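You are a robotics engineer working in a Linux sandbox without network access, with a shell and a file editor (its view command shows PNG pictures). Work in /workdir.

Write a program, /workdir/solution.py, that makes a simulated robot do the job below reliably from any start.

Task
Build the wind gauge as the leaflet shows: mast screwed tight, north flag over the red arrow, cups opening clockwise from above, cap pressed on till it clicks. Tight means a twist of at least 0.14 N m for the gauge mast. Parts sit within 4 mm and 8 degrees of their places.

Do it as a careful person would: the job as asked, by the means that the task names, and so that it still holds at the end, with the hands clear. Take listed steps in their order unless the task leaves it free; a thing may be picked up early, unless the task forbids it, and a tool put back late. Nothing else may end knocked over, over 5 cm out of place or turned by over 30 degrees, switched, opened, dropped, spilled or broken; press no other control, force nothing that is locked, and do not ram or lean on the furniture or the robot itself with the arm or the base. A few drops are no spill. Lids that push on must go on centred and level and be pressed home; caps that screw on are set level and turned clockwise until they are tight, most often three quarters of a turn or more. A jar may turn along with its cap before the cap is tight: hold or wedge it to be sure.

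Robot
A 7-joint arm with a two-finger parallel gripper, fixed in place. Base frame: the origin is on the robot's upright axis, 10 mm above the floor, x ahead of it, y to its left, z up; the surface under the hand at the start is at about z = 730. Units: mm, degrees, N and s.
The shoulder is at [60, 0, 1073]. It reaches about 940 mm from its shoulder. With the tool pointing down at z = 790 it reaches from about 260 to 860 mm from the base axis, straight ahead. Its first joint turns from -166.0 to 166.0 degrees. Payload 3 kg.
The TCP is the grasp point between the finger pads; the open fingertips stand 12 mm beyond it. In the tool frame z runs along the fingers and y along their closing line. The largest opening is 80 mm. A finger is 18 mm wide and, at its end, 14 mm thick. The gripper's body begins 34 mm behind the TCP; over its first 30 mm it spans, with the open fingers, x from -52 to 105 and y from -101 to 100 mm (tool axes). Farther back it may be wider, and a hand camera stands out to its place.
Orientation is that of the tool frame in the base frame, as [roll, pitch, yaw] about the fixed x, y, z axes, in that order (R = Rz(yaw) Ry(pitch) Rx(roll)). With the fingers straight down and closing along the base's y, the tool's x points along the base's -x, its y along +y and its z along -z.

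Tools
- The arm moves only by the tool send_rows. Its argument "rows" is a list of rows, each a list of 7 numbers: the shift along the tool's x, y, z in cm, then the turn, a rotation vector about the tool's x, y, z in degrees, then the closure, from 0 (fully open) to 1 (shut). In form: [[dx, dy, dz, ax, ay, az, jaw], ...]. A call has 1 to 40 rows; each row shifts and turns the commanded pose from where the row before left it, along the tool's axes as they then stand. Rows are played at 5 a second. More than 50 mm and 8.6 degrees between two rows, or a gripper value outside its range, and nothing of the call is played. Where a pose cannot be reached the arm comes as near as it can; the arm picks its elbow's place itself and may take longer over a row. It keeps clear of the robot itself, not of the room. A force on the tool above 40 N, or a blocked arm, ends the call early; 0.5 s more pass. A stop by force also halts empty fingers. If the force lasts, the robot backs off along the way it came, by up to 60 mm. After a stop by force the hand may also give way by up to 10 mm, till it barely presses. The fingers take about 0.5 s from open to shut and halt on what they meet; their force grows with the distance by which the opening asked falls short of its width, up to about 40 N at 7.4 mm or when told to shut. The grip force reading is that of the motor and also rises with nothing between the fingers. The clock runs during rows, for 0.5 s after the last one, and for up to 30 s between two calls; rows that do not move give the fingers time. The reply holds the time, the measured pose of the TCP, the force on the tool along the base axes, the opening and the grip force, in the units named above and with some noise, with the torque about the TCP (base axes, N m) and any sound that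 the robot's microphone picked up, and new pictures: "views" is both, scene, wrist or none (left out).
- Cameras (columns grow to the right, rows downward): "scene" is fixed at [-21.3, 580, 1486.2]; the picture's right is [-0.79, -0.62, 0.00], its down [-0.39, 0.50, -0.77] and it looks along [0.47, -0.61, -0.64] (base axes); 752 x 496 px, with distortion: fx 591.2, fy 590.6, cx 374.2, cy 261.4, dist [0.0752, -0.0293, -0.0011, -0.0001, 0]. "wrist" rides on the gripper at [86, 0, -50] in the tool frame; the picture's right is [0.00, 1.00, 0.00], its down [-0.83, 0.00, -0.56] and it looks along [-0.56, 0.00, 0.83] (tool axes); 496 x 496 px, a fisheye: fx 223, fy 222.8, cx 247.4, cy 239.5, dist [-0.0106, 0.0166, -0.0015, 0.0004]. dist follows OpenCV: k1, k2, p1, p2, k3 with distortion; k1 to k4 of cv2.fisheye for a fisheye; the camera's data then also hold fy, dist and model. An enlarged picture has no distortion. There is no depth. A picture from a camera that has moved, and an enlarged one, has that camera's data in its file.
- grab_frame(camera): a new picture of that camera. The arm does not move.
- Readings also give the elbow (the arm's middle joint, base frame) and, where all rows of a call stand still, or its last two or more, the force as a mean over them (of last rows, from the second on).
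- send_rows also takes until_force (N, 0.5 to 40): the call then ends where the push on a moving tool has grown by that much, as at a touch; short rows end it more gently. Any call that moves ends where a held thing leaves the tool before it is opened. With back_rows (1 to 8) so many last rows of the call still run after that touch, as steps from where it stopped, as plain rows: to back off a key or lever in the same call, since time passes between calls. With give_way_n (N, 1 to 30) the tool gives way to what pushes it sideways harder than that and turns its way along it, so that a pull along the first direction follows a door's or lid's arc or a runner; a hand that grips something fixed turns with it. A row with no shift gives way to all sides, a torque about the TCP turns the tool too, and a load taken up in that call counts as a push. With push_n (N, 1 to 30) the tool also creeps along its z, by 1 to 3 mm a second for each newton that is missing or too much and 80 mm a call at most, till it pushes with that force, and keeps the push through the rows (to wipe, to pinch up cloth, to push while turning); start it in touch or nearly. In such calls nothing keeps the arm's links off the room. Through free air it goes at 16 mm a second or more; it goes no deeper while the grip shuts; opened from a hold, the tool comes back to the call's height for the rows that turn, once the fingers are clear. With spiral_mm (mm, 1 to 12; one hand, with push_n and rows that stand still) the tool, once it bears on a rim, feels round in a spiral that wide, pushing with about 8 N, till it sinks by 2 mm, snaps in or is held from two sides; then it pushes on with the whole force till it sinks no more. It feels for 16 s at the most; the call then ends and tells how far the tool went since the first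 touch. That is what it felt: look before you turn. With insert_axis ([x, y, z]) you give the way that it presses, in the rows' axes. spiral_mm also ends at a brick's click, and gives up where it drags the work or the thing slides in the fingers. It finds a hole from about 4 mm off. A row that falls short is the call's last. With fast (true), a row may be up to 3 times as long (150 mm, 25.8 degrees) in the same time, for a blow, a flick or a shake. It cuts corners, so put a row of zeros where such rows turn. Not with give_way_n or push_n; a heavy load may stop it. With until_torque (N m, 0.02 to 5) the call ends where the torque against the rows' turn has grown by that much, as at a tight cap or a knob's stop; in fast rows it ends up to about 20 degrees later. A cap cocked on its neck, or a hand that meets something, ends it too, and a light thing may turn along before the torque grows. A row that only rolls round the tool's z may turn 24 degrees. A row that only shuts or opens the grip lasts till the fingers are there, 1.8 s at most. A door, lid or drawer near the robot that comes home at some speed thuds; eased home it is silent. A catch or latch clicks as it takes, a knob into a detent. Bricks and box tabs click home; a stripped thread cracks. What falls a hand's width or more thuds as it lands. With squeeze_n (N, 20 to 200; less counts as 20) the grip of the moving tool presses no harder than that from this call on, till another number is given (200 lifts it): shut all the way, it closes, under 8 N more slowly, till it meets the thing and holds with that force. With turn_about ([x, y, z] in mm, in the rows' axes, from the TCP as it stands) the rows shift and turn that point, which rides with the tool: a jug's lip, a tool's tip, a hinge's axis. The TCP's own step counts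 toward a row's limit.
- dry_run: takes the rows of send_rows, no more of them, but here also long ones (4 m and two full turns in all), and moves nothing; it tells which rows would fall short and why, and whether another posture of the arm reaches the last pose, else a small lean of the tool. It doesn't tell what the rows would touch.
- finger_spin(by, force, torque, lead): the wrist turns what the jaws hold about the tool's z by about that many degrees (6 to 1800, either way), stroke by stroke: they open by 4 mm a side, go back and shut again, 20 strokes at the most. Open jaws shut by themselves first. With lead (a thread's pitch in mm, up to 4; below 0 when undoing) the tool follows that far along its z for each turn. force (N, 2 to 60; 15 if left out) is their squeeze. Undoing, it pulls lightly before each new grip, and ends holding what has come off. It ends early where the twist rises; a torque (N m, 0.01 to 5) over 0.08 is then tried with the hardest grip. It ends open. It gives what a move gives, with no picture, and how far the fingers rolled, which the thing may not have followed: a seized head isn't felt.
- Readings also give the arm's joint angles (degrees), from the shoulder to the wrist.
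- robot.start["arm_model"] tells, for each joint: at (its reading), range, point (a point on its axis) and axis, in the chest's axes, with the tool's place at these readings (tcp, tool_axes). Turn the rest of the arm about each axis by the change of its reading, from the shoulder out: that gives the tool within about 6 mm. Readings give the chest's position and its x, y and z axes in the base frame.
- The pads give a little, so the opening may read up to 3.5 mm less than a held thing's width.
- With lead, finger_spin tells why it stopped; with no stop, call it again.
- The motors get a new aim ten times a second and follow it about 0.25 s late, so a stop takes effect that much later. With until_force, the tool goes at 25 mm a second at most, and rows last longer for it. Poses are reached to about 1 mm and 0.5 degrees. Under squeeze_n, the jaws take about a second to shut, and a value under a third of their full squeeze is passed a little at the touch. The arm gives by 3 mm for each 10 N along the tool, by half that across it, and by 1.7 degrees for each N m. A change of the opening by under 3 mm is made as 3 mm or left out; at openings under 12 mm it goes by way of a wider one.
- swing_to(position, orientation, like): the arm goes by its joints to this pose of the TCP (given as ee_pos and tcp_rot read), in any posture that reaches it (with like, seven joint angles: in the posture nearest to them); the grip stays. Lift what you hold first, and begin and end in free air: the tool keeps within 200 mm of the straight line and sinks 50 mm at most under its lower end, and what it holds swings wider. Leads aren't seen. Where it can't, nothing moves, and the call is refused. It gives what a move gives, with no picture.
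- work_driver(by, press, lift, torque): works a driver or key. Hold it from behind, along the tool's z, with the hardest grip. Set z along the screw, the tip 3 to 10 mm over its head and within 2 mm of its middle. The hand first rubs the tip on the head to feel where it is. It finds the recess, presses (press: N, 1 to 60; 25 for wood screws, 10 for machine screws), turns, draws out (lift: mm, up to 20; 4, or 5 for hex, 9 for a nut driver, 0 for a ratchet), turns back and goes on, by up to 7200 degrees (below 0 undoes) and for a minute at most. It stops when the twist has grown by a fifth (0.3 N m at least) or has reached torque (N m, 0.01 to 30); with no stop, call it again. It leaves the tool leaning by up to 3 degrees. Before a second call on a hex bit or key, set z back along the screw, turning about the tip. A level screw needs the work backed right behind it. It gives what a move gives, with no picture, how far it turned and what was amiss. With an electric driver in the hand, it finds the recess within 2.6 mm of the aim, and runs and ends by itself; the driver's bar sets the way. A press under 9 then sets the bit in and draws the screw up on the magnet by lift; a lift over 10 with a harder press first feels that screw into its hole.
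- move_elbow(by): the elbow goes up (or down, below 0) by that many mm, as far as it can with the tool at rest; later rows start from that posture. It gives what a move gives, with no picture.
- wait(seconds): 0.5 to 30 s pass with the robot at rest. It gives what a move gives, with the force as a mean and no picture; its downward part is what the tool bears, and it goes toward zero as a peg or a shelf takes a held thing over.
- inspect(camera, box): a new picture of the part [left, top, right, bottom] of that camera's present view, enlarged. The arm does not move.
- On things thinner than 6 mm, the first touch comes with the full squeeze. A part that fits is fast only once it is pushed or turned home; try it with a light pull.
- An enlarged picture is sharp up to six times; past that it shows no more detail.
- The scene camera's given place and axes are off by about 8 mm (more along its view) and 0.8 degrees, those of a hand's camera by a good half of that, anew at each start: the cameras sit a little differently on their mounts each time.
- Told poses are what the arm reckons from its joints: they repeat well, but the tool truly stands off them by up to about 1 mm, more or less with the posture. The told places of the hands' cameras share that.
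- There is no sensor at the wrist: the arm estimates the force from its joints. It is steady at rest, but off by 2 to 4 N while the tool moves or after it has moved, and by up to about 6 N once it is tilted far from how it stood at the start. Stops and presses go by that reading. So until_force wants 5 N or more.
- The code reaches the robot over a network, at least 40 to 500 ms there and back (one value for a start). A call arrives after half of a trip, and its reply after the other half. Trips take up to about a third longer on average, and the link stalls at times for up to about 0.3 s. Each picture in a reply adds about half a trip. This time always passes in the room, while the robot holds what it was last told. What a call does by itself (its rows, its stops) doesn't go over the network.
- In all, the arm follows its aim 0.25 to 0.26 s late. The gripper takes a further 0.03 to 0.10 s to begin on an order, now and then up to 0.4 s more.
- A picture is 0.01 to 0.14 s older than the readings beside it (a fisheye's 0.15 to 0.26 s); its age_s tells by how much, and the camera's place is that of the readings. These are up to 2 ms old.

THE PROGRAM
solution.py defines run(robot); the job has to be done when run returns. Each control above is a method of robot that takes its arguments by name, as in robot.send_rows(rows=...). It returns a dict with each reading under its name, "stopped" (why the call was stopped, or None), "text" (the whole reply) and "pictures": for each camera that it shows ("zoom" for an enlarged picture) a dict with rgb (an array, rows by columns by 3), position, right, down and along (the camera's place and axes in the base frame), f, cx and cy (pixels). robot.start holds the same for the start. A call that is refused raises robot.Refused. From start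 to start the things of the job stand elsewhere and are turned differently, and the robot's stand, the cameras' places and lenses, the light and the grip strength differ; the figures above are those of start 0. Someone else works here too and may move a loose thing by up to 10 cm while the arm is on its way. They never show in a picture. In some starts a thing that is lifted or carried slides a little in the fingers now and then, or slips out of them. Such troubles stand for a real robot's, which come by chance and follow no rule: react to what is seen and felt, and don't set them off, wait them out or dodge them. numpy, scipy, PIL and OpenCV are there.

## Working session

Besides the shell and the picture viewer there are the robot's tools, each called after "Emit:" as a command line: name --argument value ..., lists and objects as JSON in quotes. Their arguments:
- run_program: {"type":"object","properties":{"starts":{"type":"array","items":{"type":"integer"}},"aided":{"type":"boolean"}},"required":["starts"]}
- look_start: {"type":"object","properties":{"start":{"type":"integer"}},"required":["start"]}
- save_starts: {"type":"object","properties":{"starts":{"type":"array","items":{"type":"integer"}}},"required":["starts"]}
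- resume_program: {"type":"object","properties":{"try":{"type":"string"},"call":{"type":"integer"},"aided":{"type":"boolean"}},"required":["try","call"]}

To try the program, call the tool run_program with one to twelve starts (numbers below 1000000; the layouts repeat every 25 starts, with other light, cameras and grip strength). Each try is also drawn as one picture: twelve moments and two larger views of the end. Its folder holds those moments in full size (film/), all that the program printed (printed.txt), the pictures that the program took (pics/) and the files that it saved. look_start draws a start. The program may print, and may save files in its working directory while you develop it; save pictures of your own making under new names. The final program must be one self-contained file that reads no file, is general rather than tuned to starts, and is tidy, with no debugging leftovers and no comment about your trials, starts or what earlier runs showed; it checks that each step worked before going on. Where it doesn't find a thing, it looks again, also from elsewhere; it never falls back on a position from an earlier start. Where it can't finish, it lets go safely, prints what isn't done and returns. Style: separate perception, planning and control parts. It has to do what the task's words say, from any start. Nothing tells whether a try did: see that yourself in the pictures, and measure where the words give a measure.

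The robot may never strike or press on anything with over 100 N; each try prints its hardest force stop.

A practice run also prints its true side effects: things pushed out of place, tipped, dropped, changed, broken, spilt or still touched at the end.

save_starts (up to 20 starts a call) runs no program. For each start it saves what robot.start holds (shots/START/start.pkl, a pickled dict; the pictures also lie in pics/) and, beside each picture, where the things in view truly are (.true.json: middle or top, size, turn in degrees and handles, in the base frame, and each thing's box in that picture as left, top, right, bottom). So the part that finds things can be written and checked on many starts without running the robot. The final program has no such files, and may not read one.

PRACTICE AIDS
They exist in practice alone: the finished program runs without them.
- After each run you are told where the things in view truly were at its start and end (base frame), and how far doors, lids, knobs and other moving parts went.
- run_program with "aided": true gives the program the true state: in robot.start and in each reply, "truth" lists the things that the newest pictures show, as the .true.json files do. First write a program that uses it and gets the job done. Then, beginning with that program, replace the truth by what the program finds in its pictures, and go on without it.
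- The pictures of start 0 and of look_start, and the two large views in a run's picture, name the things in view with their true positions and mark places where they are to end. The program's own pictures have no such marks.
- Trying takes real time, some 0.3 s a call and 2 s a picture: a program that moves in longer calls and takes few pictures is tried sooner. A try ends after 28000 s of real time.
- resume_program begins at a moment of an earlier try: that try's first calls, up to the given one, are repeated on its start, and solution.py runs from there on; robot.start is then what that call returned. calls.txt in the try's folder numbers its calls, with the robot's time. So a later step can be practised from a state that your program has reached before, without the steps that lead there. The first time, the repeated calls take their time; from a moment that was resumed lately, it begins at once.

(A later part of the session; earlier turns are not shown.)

View /workdir/pics/m2.png

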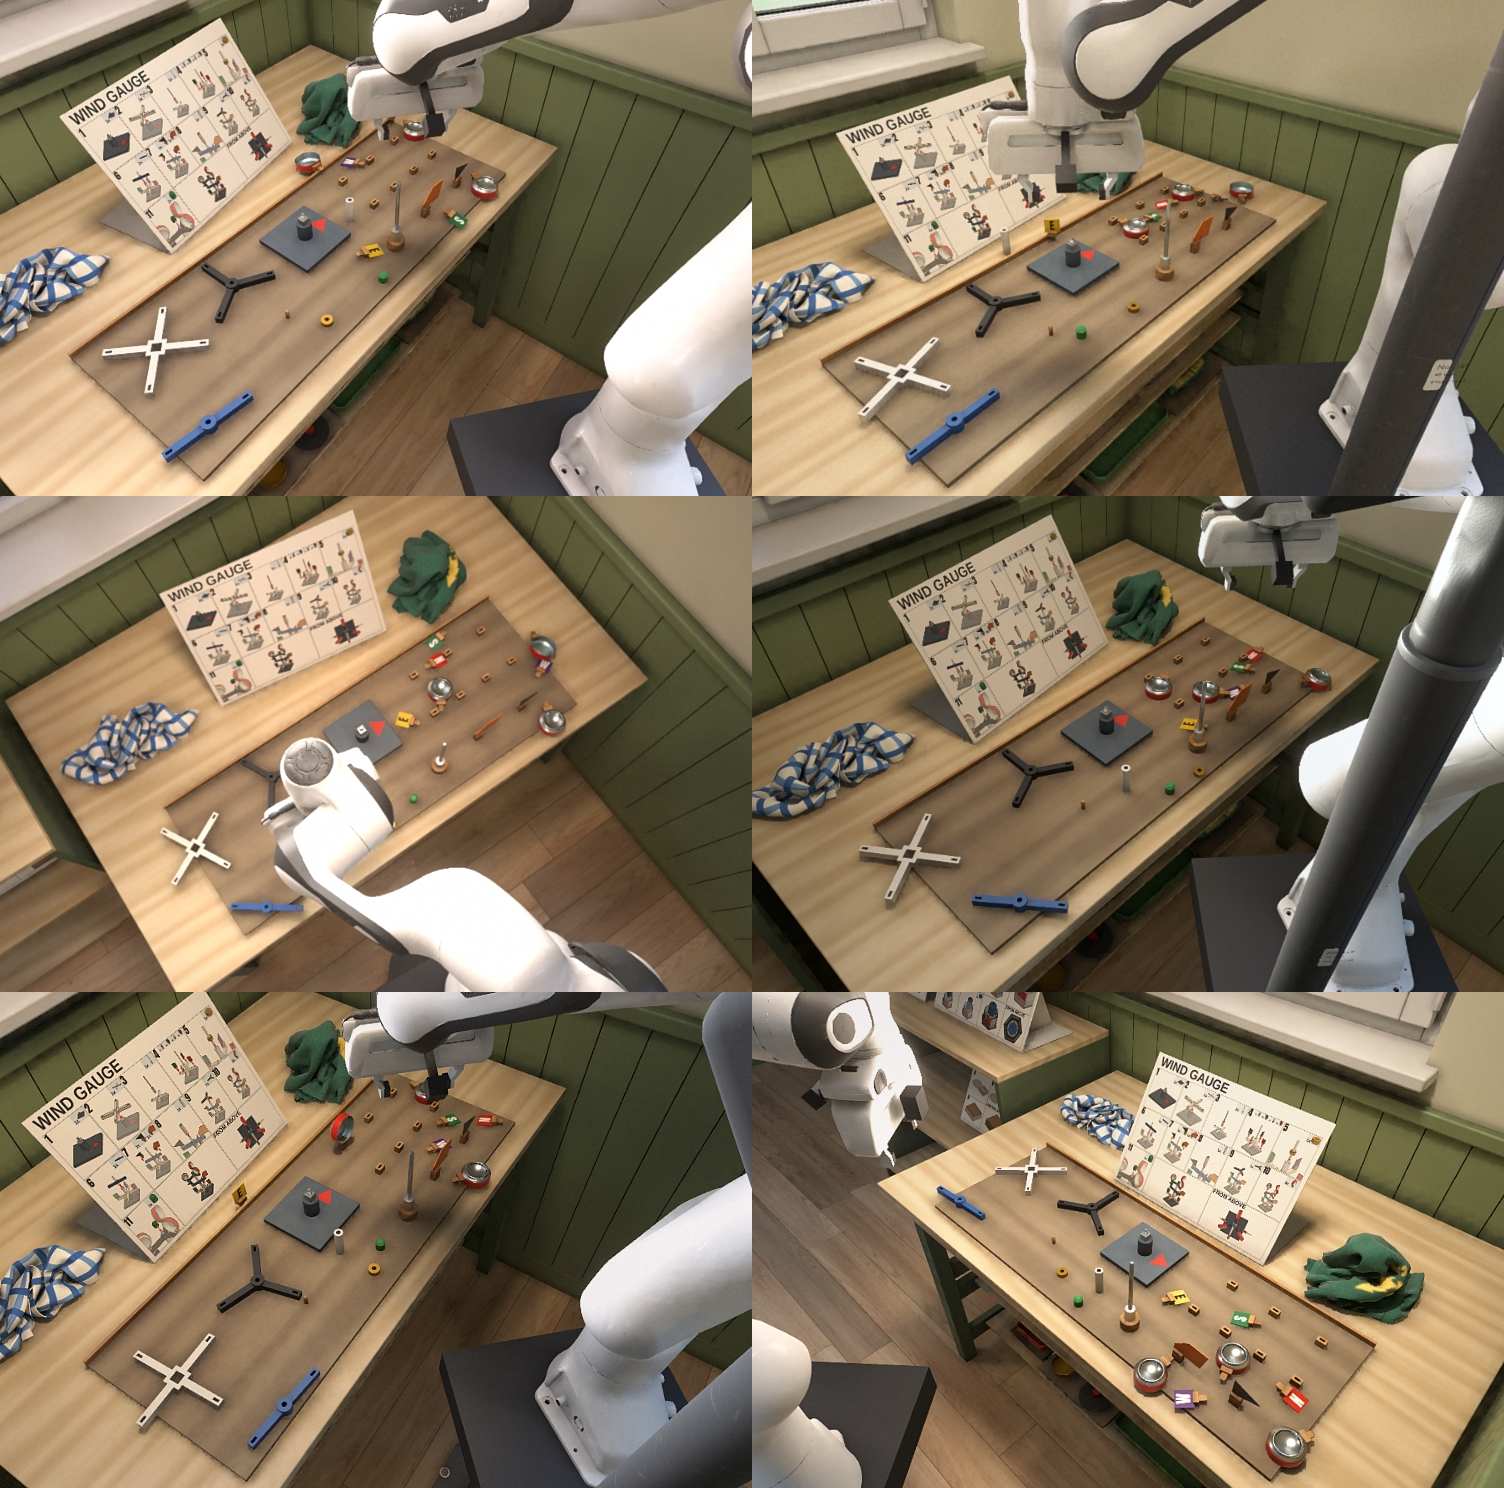

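View /workdir/pics/m3.png

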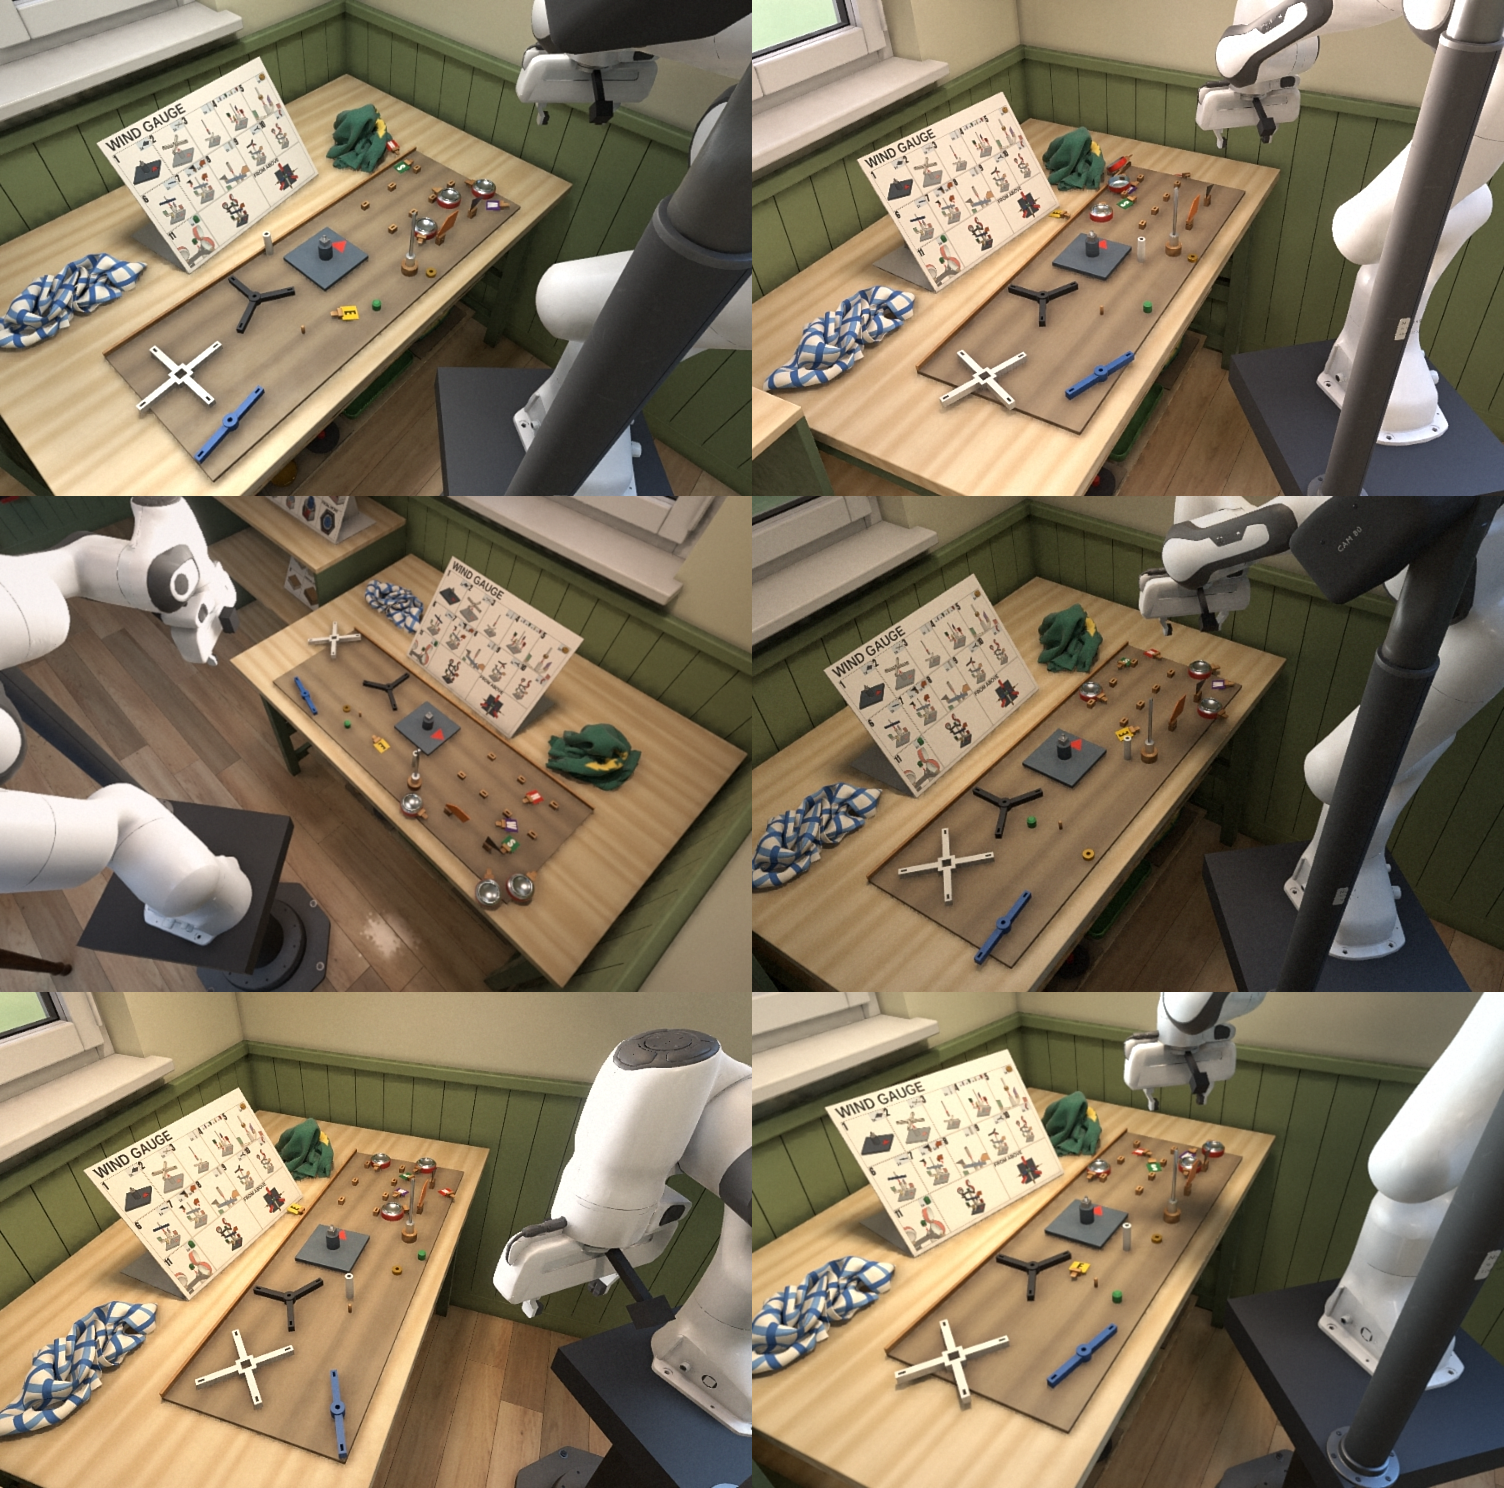

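View /workdir/pics/m4.png

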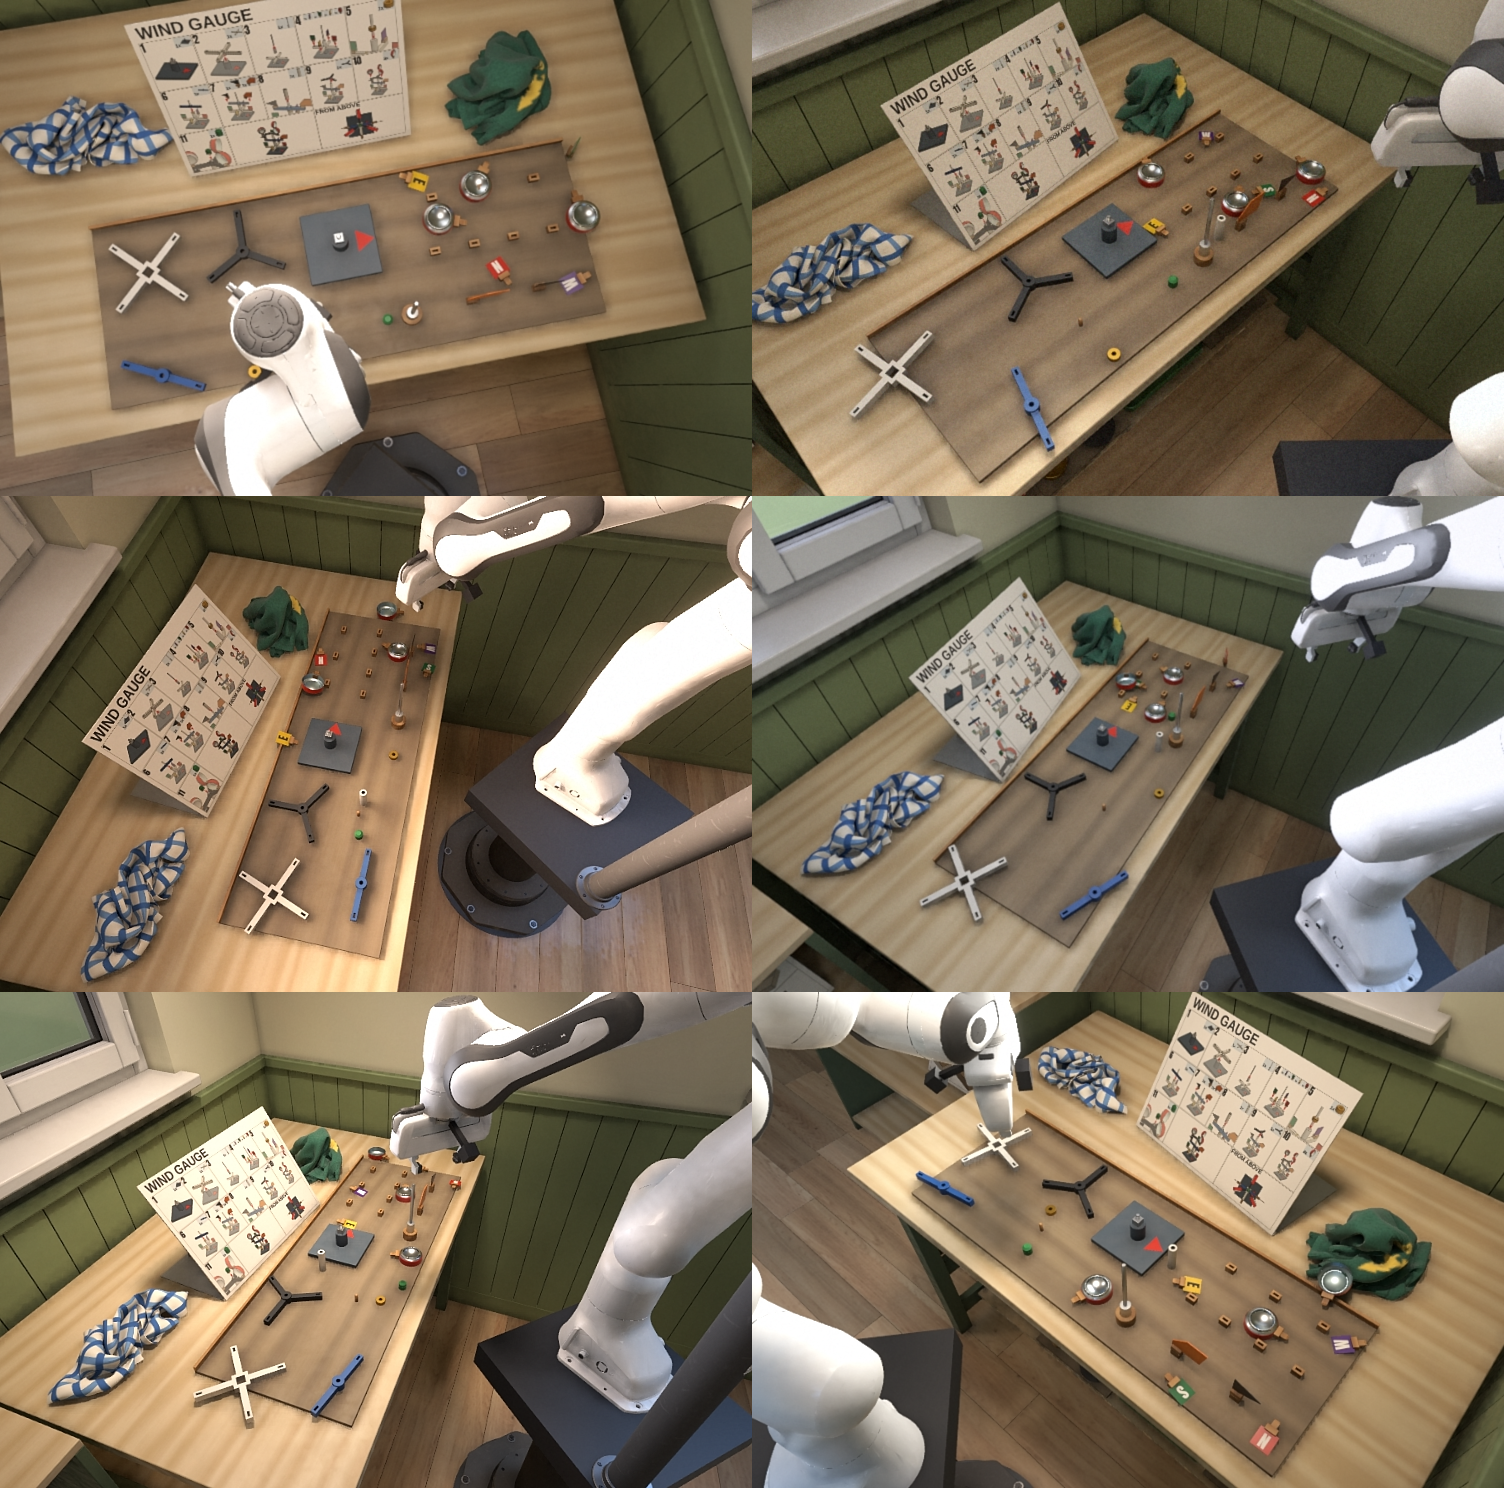

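```bash
mkdir -p /workdir/dev && cd /workdir && cat > dev/base0.py <<'EOF'
import numpy as np, cv2, pickle, time
from scipy.spatial.transform import Rotation as Rot

def down(yaw):
    """tool pointing down, its x axis along heading yaw"""
    c,s=np.cos(np.radians(yaw)),np.sin(np.radians(yaw))
    return np.array([[c,s,0],[s,-c,0],[0,0,-1.]])

class Arm:
    def __init__(s,robot):
        s.r=robot; s.last=robot.start; s.sync(); s.jaw=max(0,1-robot.start['opening']/80); s.n=0
    def sync(s):
        s.p=np.array(s.last['ee_pos'],float); s.R=Rot.from_euler('xyz',s.last['tcp_rot'],degrees=True).as_matrix()
    def rows(s,p,R,step=40,jaw=None):
        p=np.array(p,float)
        rv=Rot.from_matrix(s.R.T@R).as_rotvec(degrees=True)
        n=int(max(1,np.ceil(np.linalg.norm(p-s.p)/step),np.ceil(np.linalg.norm(rv)/8)))
        rows=[];Rc=s.R.copy()
        for i in range(n):
            d=Rc.T@((p-s.p)/n)/10
            rows.append([*d,*(rv/n),s.jaw]); Rc=Rc@Rot.from_rotvec(rv/n,degrees=True).as_matrix()
        return [[float(x) for x in r] for r in rows]
    def move(s,p,R=None,step=40,**k):
        R=s.R if R is None else R
        rows=s.rows(p,R,step)
        for i in range(0,len(rows),40):
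            s.last=s.r.send_rows(rows=rows[i:i+40],**k)
            if s.last['stopped']: break
        s.p=np.array(p,float);s.R=R
        if s.last['stopped']: s.sync()
        print('move',np.round(p,1),s.last['ee_pos'],s.last['tcp_rot'],s.last['force'],s.last['stopped'],s.last['joint angles'])
        return s.last
    def grip(s,w,**k):
        s.jaw=float(np.clip(1-w/80,0,1))
        s.last=s.r.send_rows(rows=[[0,0,0,0,0,0,s.jaw]],**k)
        print('grip',w,s.last['opening'],s.last['gripper_force'],s.last['force'])
        return s.last
    def save(s,name,rep):
        pickle.dump(rep,open(name+'.pkl','wb'))
EOF
cat dev/base0.py > solution.py; cat >> solution.py <<'EOF'
def run(robot):
    import os,sys
    print(os.getcwd(), os.cpu_count(), sys.version)
    a=Arm(robot)
    print(robot.start.keys()); print(robot.start.get('truth'))
    for i,b in enumerate([[120,0,420,180],[130,20,260,110],[240,0,410,90],[150,80,290,180],[270,50,420,160],[290,195,400,295]]):
        r=robot.inspect(camera='scene',box=b); a.save('s%d'%i,r)
    print(r['text']); print({k:(v if k!='rgb' else v.shape) for k,v in r['pictures']['zoom'].items()})
    r=robot.inspect(camera='wrist',box=[150,150,350,350]); a.save('w0',r)
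    print(r['text']); print({k:(v if k!='rgb' else v.shape) for k,v in r['pictures']['zoom'].items()})
    r=robot.inspect(camera='wrist',box=[60,60,436,436]); a.save('w1',r)
    print(r['text']); print({k:(v if k!='rgb' else v.shape) for k,v in r['pictures']['zoom'].items()})
    r=robot.inspect(camera='wrist',box=[200,100,300,150]); a.save('w2',r)
    print(r['text']); print({k:(v if k!='rgb' else v.shape) for k,v in r['pictures']['zoom'].items()})
    r=a.move(a.p+[0,0,30]); print(r['text']); print(r.keys())
EOF
```

```text
(no output)
```

Emit:
run_program --starts '[19]' --aided true

```text
start 19: the program ran to its end; ended at 4 s after 10 calls; force stops 0; side effects: none; picture: runs/003_start19/film.png
truly, at the start (base frame, mm): compass cross middle [150.0, 717.0, 758.0], turned 4.0 degrees; north flag middle [540.0, 222.0, 756.0], turned 159.0 degrees; east flag middle [581.0, 453.0, 756.0], turned 22.0 degrees; south flag middle [800.0, 256.0, 768.0], turned -169.0 degrees; west flag middle [610.0, 109.0, 756.0], turned -115.0 degrees; brass bearing middle [132.0, 456.0, 756.0], turned -127.0 degrees; vane boom middle [31.0, 575.0, 760.0], turned -68.0 degrees; spacer sleeve middle [286.0, 434.0, 780.0], turned 10.0 degrees; three-armed rotor middle [293.0, 623.0, 760.0], turned -41.0 degrees; vane tail middle [483.0, 219.0, 782.0], turned -41.0 degrees; vane pointer middle [568.0, 146.0, 779.0], turned -41.0 degrees; wind cup middle [554.0, 361.0, 762.0], turned -151.0 degrees; wind cup middle [719.0, 177.0, 762.0], turned -35.0 degrees; wind cup middle [651.0, 357.0, 762.0], turned -78.0 degrees; gauge mast middle [379.0, 302.0, 833.0], turned -41.0 degrees; mast cap middle [347.0, 330.0, 761.0], turned 47.0 degrees
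truly, at the end (base frame, mm): compass cross middle [150.0, 717.0, 758.0], turned 4.0 degrees; north flag middle [540.0, 222.0, 756.0], turned 159.0 degrees; east flag middle [581.0, 453.0, 756.0], turned 22.0 degrees; south flag middle [800.0, 256.0, 768.0], turned -169.0 degrees; west flag middle [610.0, 109.0, 756.0], turned -115.0 degrees; brass bearing middle [132.0, 456.0, 756.0], turned -127.0 degrees; vane boom middle [31.0, 575.0, 760.0], turned -68.0 degrees; spacer sleeve middle [286.0, 434.0, 780.0], turned 10.0 degrees; three-armed rotor middle [293.0, 623.0, 760.0], turned -41.0 degrees; vane tail middle [483.0, 219.0, 782.0], turned -41.0 degrees; vane pointer middle [568.0, 146.0, 779.0], turned -41.0 degrees; wind cup middle [554.0, 361.0, 762.0], turned -151.0 degrees; wind cup middle [719.0, 177.0, 762.0], turned -35.0 degrees; wind cup middle [651.0, 357.0, 762.0], turned -78.0 degrees; gauge mast middle [379.0, 302.0, 833.0], turned -41.0 degrees; mast cap middle [347.0, 330.0, 761.0], turned 47.0 degrees
.0, 80.0], 'yaw': -35.0, 'tilt': 90, 'foot_top_z': [751.0, 773.0]}, {'name': 'wind cup', 'centre': [651.0, 357.0, 762.0], 'size': [58.0, 22.0, 80.0], 'yaw': -78.0, 'tilt': 90, 'foot_top_z': [751.0, 773.0]}, {'name': 'gauge mast', 'centre': [379.0, 302.0, 833.0], 'size': [20.0, 20.0, 164.0], 'yaw': -41.0, 'tilt': 0, 'foot_top_z': [751.0, 915.0]}, {'name': 'mast cap', 'centre': [347.0, 330.0, 761.0], 'size': [18.0, 18.0, 20.0], 'yaw': 47.0, 'tilt': 0, 'foot_top_z': [751.0, 771.0]}]
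4.97 times; it has an f, cx and cy of its own
{'position': array([ 243.8,  266.4, 1886.2]), 'right': array([ 0.6204, -0.7843,  0.    ]), 'down': array([-0.7706, -0.6096, -0.1859]), 'along': array([ 0.1458,  0.1153, -0.9826]), 'f': 3195.7, 'cx': 520.7, 'cy': 329.9, 'age_s': 0.029, 'rgb': (497, 752, 3)}
2.09 times; it has an f, cx and cy of its own
{'position': array([ 140. ,  389.3, 1051.4]), 'right': array([-4.e-04,  1.e+00, -8.e-04]), 'down': array([8.283e-01, 7.000e-04, 5.604e-01]), 'along': array([ 5.604e-01, -5.000e-04, -8.283e-01]), 'f': 467.1, 'cx': 240.3, 'cy': 218.0, 'age_s': 0.176, 'rgb': (496, 496, 3)}
0.52 times; it has an f, cx and cy of its own
{'position': array([ 140. ,  389.3, 1051.4]), 'right': array([-4.e-04,  1.e+00, -8.e-04]), 'down': array([8.283e-01, 7.000e-04, 5.604e-01]), 'along': array([ 5.604e-01, -5.000e-04, -8.283e-01]), 'f': 115.7, 'cx': 247.8, 'cy': 247.8, 'age_s': 0.179, 'rgb': (496, 496, 3)}
4.19 times; it has an f, cx and cy of its own
{'position': array([ 140. ,  389.3, 1051.4]), 'right': array([-4.e-04,  1.e+00, -8.e-04]), 'down': array([8.283e-01, 7.000e-04, 5.604e-01]), 'along': array([ 5.604e-01, -5.000e-04, -8.283e-01]), 'f': 935.2, 'cx': 234.4, 'cy': 793.7, 'age_s': 0.171, 'rgb': (496, 496, 3)}
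move [ 226.6  389.4 1030.8] [227.0, 390.0, 1031.5] [180.0, 0.0, 180.0] [-0.6, 0.2, -2.1] None [66.2, -18.6, 0.6, 144.8, 0.3, 53.9, 66.6]
t: 4.2
ee_pos: [227.0, 390.0, 1031.5]
tcp_rot: [180.0, 0.0, 180.0]
force: [-0.6, 0.2, -2.1]
torque: [-0.1, -0.07, -0.02]
opening: 80.0
gripper_force: 0.0
joint angles: [66.2, -18.6, 0.6, 144.8, 0.3, 53.9, 66.6]
elbow: [50.1, -19.9, 1399.1]
joints allow a turn about the tool's z of: [60.0, -320.0]
chest position: [0.1, 0.0, 1073.1]
chest axes: [[1.0, 0.0, 0.0], [0.0, 1.0, 0.0], [0.0, 0.0, 1.0]]
dict_keys(['stopped', 'text', 't', 'ee_pos', 'tcp_rot', 'force', 'torque', 'opening', 'gripper_force', 'joint angles', 'elbow', "joints allow a turn about the tool's z of", 'chest position', 'chest axes', 'truth', 'pictures'])
```

```bash
cd /workdir; ls -R runs/003_start19 | head -70; head -c 600 runs/003_start19/printed.txt; cat runs/003_start19/calls.txt; python3 -c "
from PIL import Image
import glob
fs=sorted(glob.glob('runs/003_start19/pics/*.png'));print(fs)
fs=[f for f in fs if 'zoom' in f]
W=Image.new('RGB',(752*2,600*2))
for i,f in enumerate(fs[1:5]):
    W.paste(Image.open(f),((i%2)*752,(i//2)*600))
W.save('pics/a.png')
"
```

```text
runs/003_start19:
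calls.txt
film
film.png
pics
printed.txt
s0.pkl
s1.pkl
s2.pkl
s3.pkl
s4.pkl
s5.pkl
solution.py
w0.pkl
w1.pkl
w2.pkl

runs/003_start19/film:
00_0s.png
01_0s.png
02_0s.png
03_0s.png
04_0s.png
05_0s.png
06_4s.png
07_4s.png
08_4s.png
09_4s.png
10_4s.png
11_4s.png

runs/003_start19/pics:
000_scene.json
000_scene.png
000_wrist.json
000_wrist.png
001_zoom.json
001_zoom.png
002_zoom.json
002_zoom.png
003_zoom.json
003_zoom.png
004_zoom.json
004_zoom.png
005_zoom.json
005_zoom.png
006_zoom.json
006_zoom.png
007_zoom.json
007_zoom.png
008_zoom.json
008_zoom.png
009_zoom.json
009_zoom.png
/workdir/runs/003_start19 2 3.13.15 (main, Aug  5 2026, 12:25:43) [GCC 15.3.0]
dict_keys(['stopped', 'text', 't', 'ee_pos', 'tcp_rot', 'force', 'torque', 'opening', 'gripper_force', 'joint angles', 'elbow', 'chest position', 'chest axes', 'truth', 'pictures', 'arm_model'])
[{'name': 'compass cross', 'centre': [150.0, 717.0, 758.0], 'size': [168.0, 168.0, 14.0], 'yaw': 4.0, 'tilt': 0, 'foot_top_z': [751.0, 765.0]}, {'name': 'north flag', 'centre': [540.0, 222.0, 756.0], 'size': [32.0, 12.0, 53.0], 'yaw': 159.0, 'tilt': 100, 'foot_top_z': [746.0, 766.0]}, {'name': 'east flag', 'centre': [581.0, 1 0.1 s inspect
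2 0.5 s inspect
3 0.9 s inspect
4 1.2 s inspect
5 1.6 s inspect
6 2.0 s inspect
7 2.4 s inspect
8 2.7 s inspect
9 3.1 s inspect
10 4.2 s send_rows
['runs/003_start19/pics/000_scene.png', 'runs/003_start19/pics/000_wrist.png', 'runs/003_start19/pics/001_zoom.png', 'runs/003_start19/pics/002_zoom.png', 'runs/003_start19/pics/003_zoom.png', 'runs/003_start19/pics/004_zoom.png', 'runs/003_start19/pics/005_zoom.png', 'runs/003_start19/pics/006_zoom.png', 'runs/003_start19/pics/007_zoom.png', 'runs/003_start19/pics/008_zoom.png', 'runs/003_start19/pics/009_zoom.png']
```

View /workdir/pics/a.png

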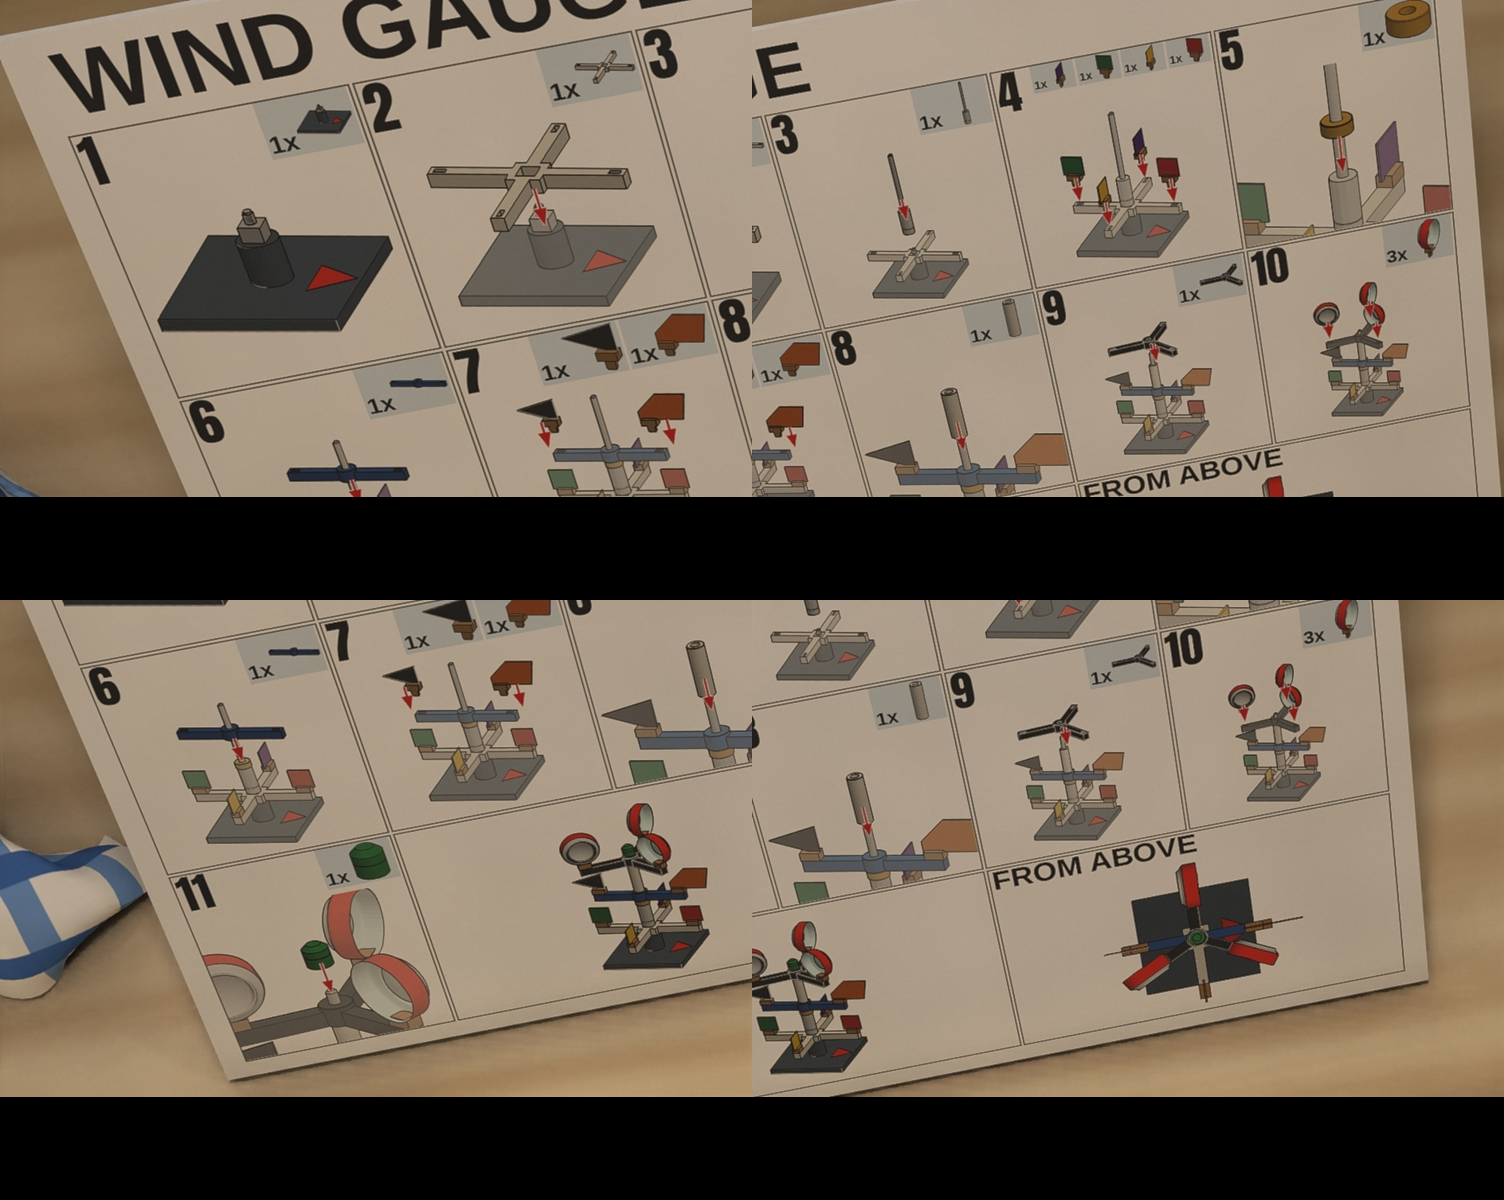

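```bash
cd /workdir && cat >> dev/base0.py <<'EOF'

def project(cam,P):
    P=np.atleast_2d(P)-cam['position']
    x,y,z=P@cam['right'],P@cam['down'],P@cam['along']
    m=cam.get('model')
    if m=='fisheye':
        r=np.hypot(x,y);th=np.arctan2(r,z);k=cam['dist']
        d=th*(1+k[0]*th**2+k[1]*th**4+k[2]*th**6+k[3]*th**8)/np.maximum(r,1e-9)
        a,b=x*d,y*d
    else:
        a,b=x/z,y/z
        if m=='radial':
            k=cam['dist'];r2=a*a+b*b;g=1+k[0]*r2+k[1]*r2**2+k[4]*r2**3
            a,b=a*g+2*k[2]*a*b+k[3]*(r2+2*a*a),b*g+k[2]*(r2+2*b*b)+2*k[3]*a*b
    return np.c_[a*cam['f']+cam['cx'],b*cam.get('fy',cam['f'])+cam['cy']]

class Eye:
    def __init__(s,a):
        s.a=a;st=a.r.start
        if 'wrist' not in st.get('pictures',{}): 
            w=a.r.grab_frame(camera='wrist')['pictures']['wrist']
        else: w=st['pictures']['wrist']
        s.w={k:v for k,v in w.items() if k!='rgb'}
        s.t=a.R.T@(w['position']-a.p); s.Rc=a.R.T@np.c_[w['right'],w['down'],w['along']]
        s.sc=st['pictures']['scene'] if 'scene' in st.get('pictures',{}) else a.r.grab_frame(camera='scene')['pictures']['scene']
    def cam(s):
        a=s.a;R=a.R@s.Rc
        return dict(s.w,position=a.p+a.R@s.t,right=R[:,0],down=R[:,1],along=R[:,2])
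    def zoom(s,P,rad,name,camera='wrist'):
        c=s.cam() if camera=='wrist' else s.sc
        u=project(c,P)[0];h=rad/np.linalg.norm(P-c['position'])*c['f']
        W=496 if camera=='wrist' else 752
        b=[int(max(0,u[0]-h*W/496)),int(max(0,u[1]-h)),int(min(W,u[0]+h*W/496)),int(min(496,u[1]+h))]
        try: r=s.a.r.inspect(camera=camera,box=b)
        except s.a.r.Refused as e: print('refused',e); return
        z=r['pictures']['zoom']; z['box']=b; z['tcp']=s.a.last['ee_pos']; z['rot']=s.a.last['tcp_rot']; z['truth']=r.get('truth')
        s.a.save(name,z); cv2.imwrite(name+'.png',z['rgb'][...,::-1]); return z
    def aim(s,P,head,pitch,dist):
        """camera looks at P along heading head, pitch degrees from straight down"""
        R=Rot.from_euler('z',head,degrees=True).as_matrix()@Rot.from_euler('y',-(pitch-25),degrees=True).as_matrix()@down(180)
        d=Rot.from_euler('z',head,degrees=True).apply([np.sin(np.radians(pitch)),0,-np.cos(np.radians(pitch))])
        return np.array(P)-d*dist-R@s.t,R
EOF
cat dev/base0.py > solution.py; cat >> solution.py <<'EOF'
def run(robot):
    a=Arm(robot);e=Eye(a)
    print(e.t,e.Rc)
    T={}
    for t in robot.start['truth']:
        n=t['name']
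        while n in T: n+='x'
        T[n]=t
    yaw=T['gauge mast']['yaw']; Rz=Rot.from_euler('z',yaw,degrees=True)
    m=np.array(T['gauge mast']['centre']);m[2]=T['gauge mast']['foot_top_z'][0]
    base=m+Rz.apply([-115,130,30])
    items=[('base',base,90),('boss',base+[0,0,15],35),('mast',m+[0,0,25],35),('hold',m+Rz.apply([70,115,5]),30)]
    for k,n,r in [('cross','compass cross',95),('rotor','three-armed rotor',95),('boom','vane boom',80),('bear','brass bearing',25),('cap','mast cap',25),('sleeve','spacer sleeve',35),('tail','vane tail',50),('point','vane pointer',45),('north','north flag',40),('cupa','wind cup',55),('cupb','wind cupx',55),('cupc','wind cupxx',55),('east','east flag',40)]:
        items.append((k,np.array(T[n]['centre']),r))
    for k,P,r in items:
        for j,(h,pt) in enumerate([(yaw+90,0),(yaw+90,50),(yaw+20,45)]):
            p,R=e.aim(P,h,pt,250 if pt==0 else 300)
            if p[2]<m[2]+190: 
                p,R=e.aim(P,h,pt,(250 if pt==0 else 300)+(m[2]+190-p[2])/np.cos(np.radians(pt)))
            a.move(p,R)
            a.sync()
            e.zoom(P,r,'%s%d'%(k,j))
EOF
cat > dev/mont.py <<'EOF'
import sys
from PIL import Image, ImageDraw
out,cols,size=sys.argv[1],int(sys.argv[2]),int(sys.argv[3]); fs=sys.argv[4:]
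ims=[Image.open(f).convert('RGB') for f in fs]
ims=[i.resize((size,int(size*i.height/i.width)),Image.LANCZOS) for i in ims]
h=max(i.height for i in ims)
W=Image.new('RGB',(cols*size,h*((len(ims)+cols-1)//cols)))
for k,i in enumerate(ims):
    ImageDraw.Draw(i).text((3,3),fs[k].split('/')[-1][:-4],fill=(255,255,0))
    W.paste(i,((k%cols)*size,(k//cols)*h))
W.save(out)
EOF
```

```text
(no output)
```

Emit:
run_program --starts '[11]' --aided true

```text
start 11: the program ran to its end; ended at 172 s after 102 calls; force stops 0; side effects: none; picture: runs/004_start11/film.png
truly, at the start (base frame, mm): compass cross middle [189.0, 634.0, 760.0], turned 140.0 degrees; north flag middle [660.0, -17.0, 759.0], turned 153.0 degrees; east flag middle [537.0, 515.0, 771.0], turned 136.0 degrees; south flag middle [677.0, 72.0, 759.0], turned 19.0 degrees; west flag middle [607.0, 111.0, 759.0], turned 24.0 degrees; brass bearing middle [333.0, 296.0, 758.0], turned 60.0 degrees; vane boom middle [112.0, 476.0, 762.0], turned 132.0 degrees; spacer sleeve middle [387.0, 349.0, 782.0], turned 146.0 degrees; three-armed rotor middle [334.0, 484.0, 762.0], turned 150.0 degrees; vane tail middle [547.0, 120.0, 785.0], turned -44.0 degrees; vane pointer middle [627.0, 42.0, 782.0], turned -44.0 degrees; wind cup middle [649.0, 302.0, 795.0], turned -44.0 degrees; wind cup middle [512.0, 69.0, 764.0], turned 9.0 degrees; wind cup middle [778.0, 100.0, 764.0], turned -55.0 degrees; gauge mast middle [448.0, 209.0, 835.0], turned -44.0 degrees; mast cap middle [383.0, 275.0, 763.0], turned 69.0 degrees
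truly, at the end (base frame, mm): compass cross middle [189.0, 634.0, 760.0], turned 140.0 degrees; north flag middle [660.0, -17.0, 759.0], turned 153.0 degrees; east flag middle [537.0, 515.0, 771.0], turned 136.0 degrees; south flag middle [677.0, 72.0, 759.0], turned 19.0 degrees; west flag middle [607.0, 111.0, 759.0], turned 24.0 degrees; brass bearing middle [333.0, 296.0, 758.0], turned 60.0 degrees; vane boom middle [112.0, 476.0, 762.0], turned 132.0 degrees; spacer sleeve middle [387.0, 349.0, 782.0], turned 146.0 degrees; three-armed rotor middle [334.0, 484.0, 762.0], turned 150.0 degrees; vane tail middle [547.0, 120.0, 785.0], turned -44.0 degrees; vane pointer middle [627.0, 42.0, 782.0], turned -44.0 degrees; wind cup middle [649.0, 302.0, 795.0], turned -44.0 degrees; wind cup middle [512.0, 69.0, 764.0], turned 9.0 degrees; wind cup middle [778.0, 100.0, 764.0], turned -55.0 degrees; gauge mast middle [448.0, 209.0, 835.0], turned -44.0 degrees; mast cap middle [383.0, 275.0, 763.0], turned 69.0 degrees
.7] [666.7, 83.2, 949.1] [179.9, -25.2, -133.6] [0.7, 0.1, 0.2] None [-134.0, -38.5, 137.3, 91.4, 9.2, 78.9, -44.1]
move [536.2 -51.  965.8] [534.6, -49.8, 965.8] [-179.8, 25.6, -134.2] [0.2, 0.1, 0.2] None [-133.0, 12.7, 123.5, 149.1, 24.8, 25.3, -77.3]
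move [523.7  88.8 976.4] [524.3, 88.6, 975.6] [-179.5, 19.8, 155.9] [-0.2, 0.6, -0.9] None [-148.4, 10.0, 159.5, 149.2, -33.6, 28.0, 63.4]
move [699.3  24.7 943. ] [699.3, 25.3, 942.7] [179.8, -25.0, -133.6] [-1.0, -0.1, -0.6] None [-139.4, -44.6, 134.7, 85.0, 12.4, 79.5, -50.8]
move [ 569.1 -110.2  943. ] [569.2, -109.1, 943.4] [-179.8, 25.2, -134.2] [1.1, -0.3, -0.7] None [-140.5, -6.1, 125.2, 137.4, 49.2, 36.2, -100.3]
move [556.7  29.8 953.4] [556.2, 28.7, 952.8] [-179.7, 20.1, 156.0] [0.8, -0.1, -1.9] None [-140.6, 3.6, 142.9, 146.9, -32.5, 20.9, 55.0]
move [688.3 343.7 962.7] [682.5, 340.3, 963.2] [-179.5, -24.2, -134.5] [-1.8, 0.8, -0.8] None [-141.4, -70.5, 145.7, 23.0, 23.1, 112.7, -21.5]
move [558.2 209.  978.8] [557.9, 209.2, 978.6] [179.9, 25.1, -134.8] [1.6, -0.5, -0.9] None [-92.3, 0.8, 116.1, 141.7, 29.1, 17.2, -47.8]
move [545.7 348.8 989.4] [545.3, 347.5, 990.1] [-179.9, 20.0, 156.4] [0.1, -0.8, -0.4] None [-78.4, -22.4, 114.7, 122.0, 3.7, 39.1, 60.8]
move [551.3 110.7 943. ] [550.6, 110.7, 942.7] [179.6, -24.8, -133.9] [0.1, -0.8, -1.3] None [-114.2, -21.7, 127.9, 118.2, 4.2, 69.6, -35.6]
move [421.2 -24.  947.8] [420.4, -23.5, 948.5] [-179.8, 25.1, -134.1] [0.2, -0.7, -1.0] None [-140.1, 42.1, 114.7, 169.2, -36.7, 24.8, -35.0]
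move [408.7 115.8 958.4] [408.2, 115.8, 957.2] [-179.7, 19.8, 155.8] [0.5, 0.1, -0.8] None [-135.5, 27.7, 152.8, 165.4, -49.6, 34.8, 83.3]
move [817.3 141.7 943. ] [780.0, 141.1, 944.2] [-177.4, -21.4, -140.9] [0.9, -1.0, -1.3] None [-155.3, -70.5, 142.6, 28.0, 21.5, 103.5, -32.8]
move [687.2   7.  947.8] [687.1, 7.5, 948.2] [-180.0, 25.2, -134.1] [0.8, -1.0, -0.5] None [-131.7, -27.3, 126.3, 117.4, 63.2, 44.7, -91.5]
move [674.7 146.8 958.4] [675.0, 146.1, 957.7] [-179.9, 20.1, 156.1] [1.3, -0.6, -2.0] None [-96.3, -49.0, 105.7, 116.5, 52.3, 41.7, 8.2]
move [576.3 556.7 943. ] [586.6, 499.4, 945.5] [-176.5, -19.3, -143.8] [0.0, -0.2, -0.7] None [-128.1, -70.7, 147.0, 24.9, 28.2, 107.5, 1.5]
move [446.2 422.  954.8] [446.0, 422.5, 955.2] [179.8, 25.0, -134.6] [1.4, -1.1, -0.5] None [-54.3, -31.7, 104.8, 132.5, 67.3, 26.8, -44.4]
move [433.7 561.8 965.4] [433.5, 561.4, 965.5] [-180.0, 20.1, 155.7] [1.7, -0.3, -0.4] None [-61.8, -66.2, 100.2, 95.2, 49.7, 66.8, 56.9]
```

```bash
cd /workdir/runs/004_start11; head -8 printed.txt; python3 ../../dev/mont.py ../../pics/a.png 3 496 base?.png boss?.png mast?.png hold?.png; python3 ../../dev/mont.py ../../pics/b.png 3 496 north?.png east?.png cupa?.png cupb?.png;  python3 ../../dev/mont.py ../../pics/c.png 4 496 cross[01].png rotor[01].png boom[01].png bear1.png cap1.png sleeve1.png tail[12].png point1.png
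```

```text
[ 86.7  -0.7 -50.4] [[ 7.000e-04 -8.279e-01 -5.608e-01]
 [ 1.000e+00 -4.000e-04  1.700e-03]
 [-1.600e-03 -5.608e-01  8.279e-01]]
move [494.9 424.1 950.7] [495.3, 423.6, 950.7] [179.9, -25.2, -134.1] [-0.4, -0.8, -0.2] None [36.7, 33.4, 9.7, 86.5, -5.2, 85.8, 1.7]
move [364.8 289.4 966.8] [364.5, 288.9, 966.3] [-179.9, 25.4, -133.9] [0.3, -0.5, -0.4] None [39.8, -18.2, 6.8, 166.2, 14.9, 6.8, -13.7]
move [352.2 429.2 977.4] [352.4, 429.7, 976.9] [-179.8, 19.7, 156.0] [1.5, -0.8, -1.0] None [-39.7, -11.8, 99.3, 132.7, -11.6, 44.1, 92.2]
move [494.9 424.1 965.7] [494.6, 424.1, 966.6] [179.9, -25.1, -133.6] [-0.4, 0.4, -0.2] None [-104.2, -39.2, 138.6, 85.1, 20.3, 90.2, -15.2]
move [364.8 289.4 981.8] [364.5, 290.0, 980.6] [-179.8, 25.3, -134.0] [0.6, -0.5, -0.3] None [-106.4, 24.0, 140.9, 163.0, -43.2, 14.5, 27.8]
```

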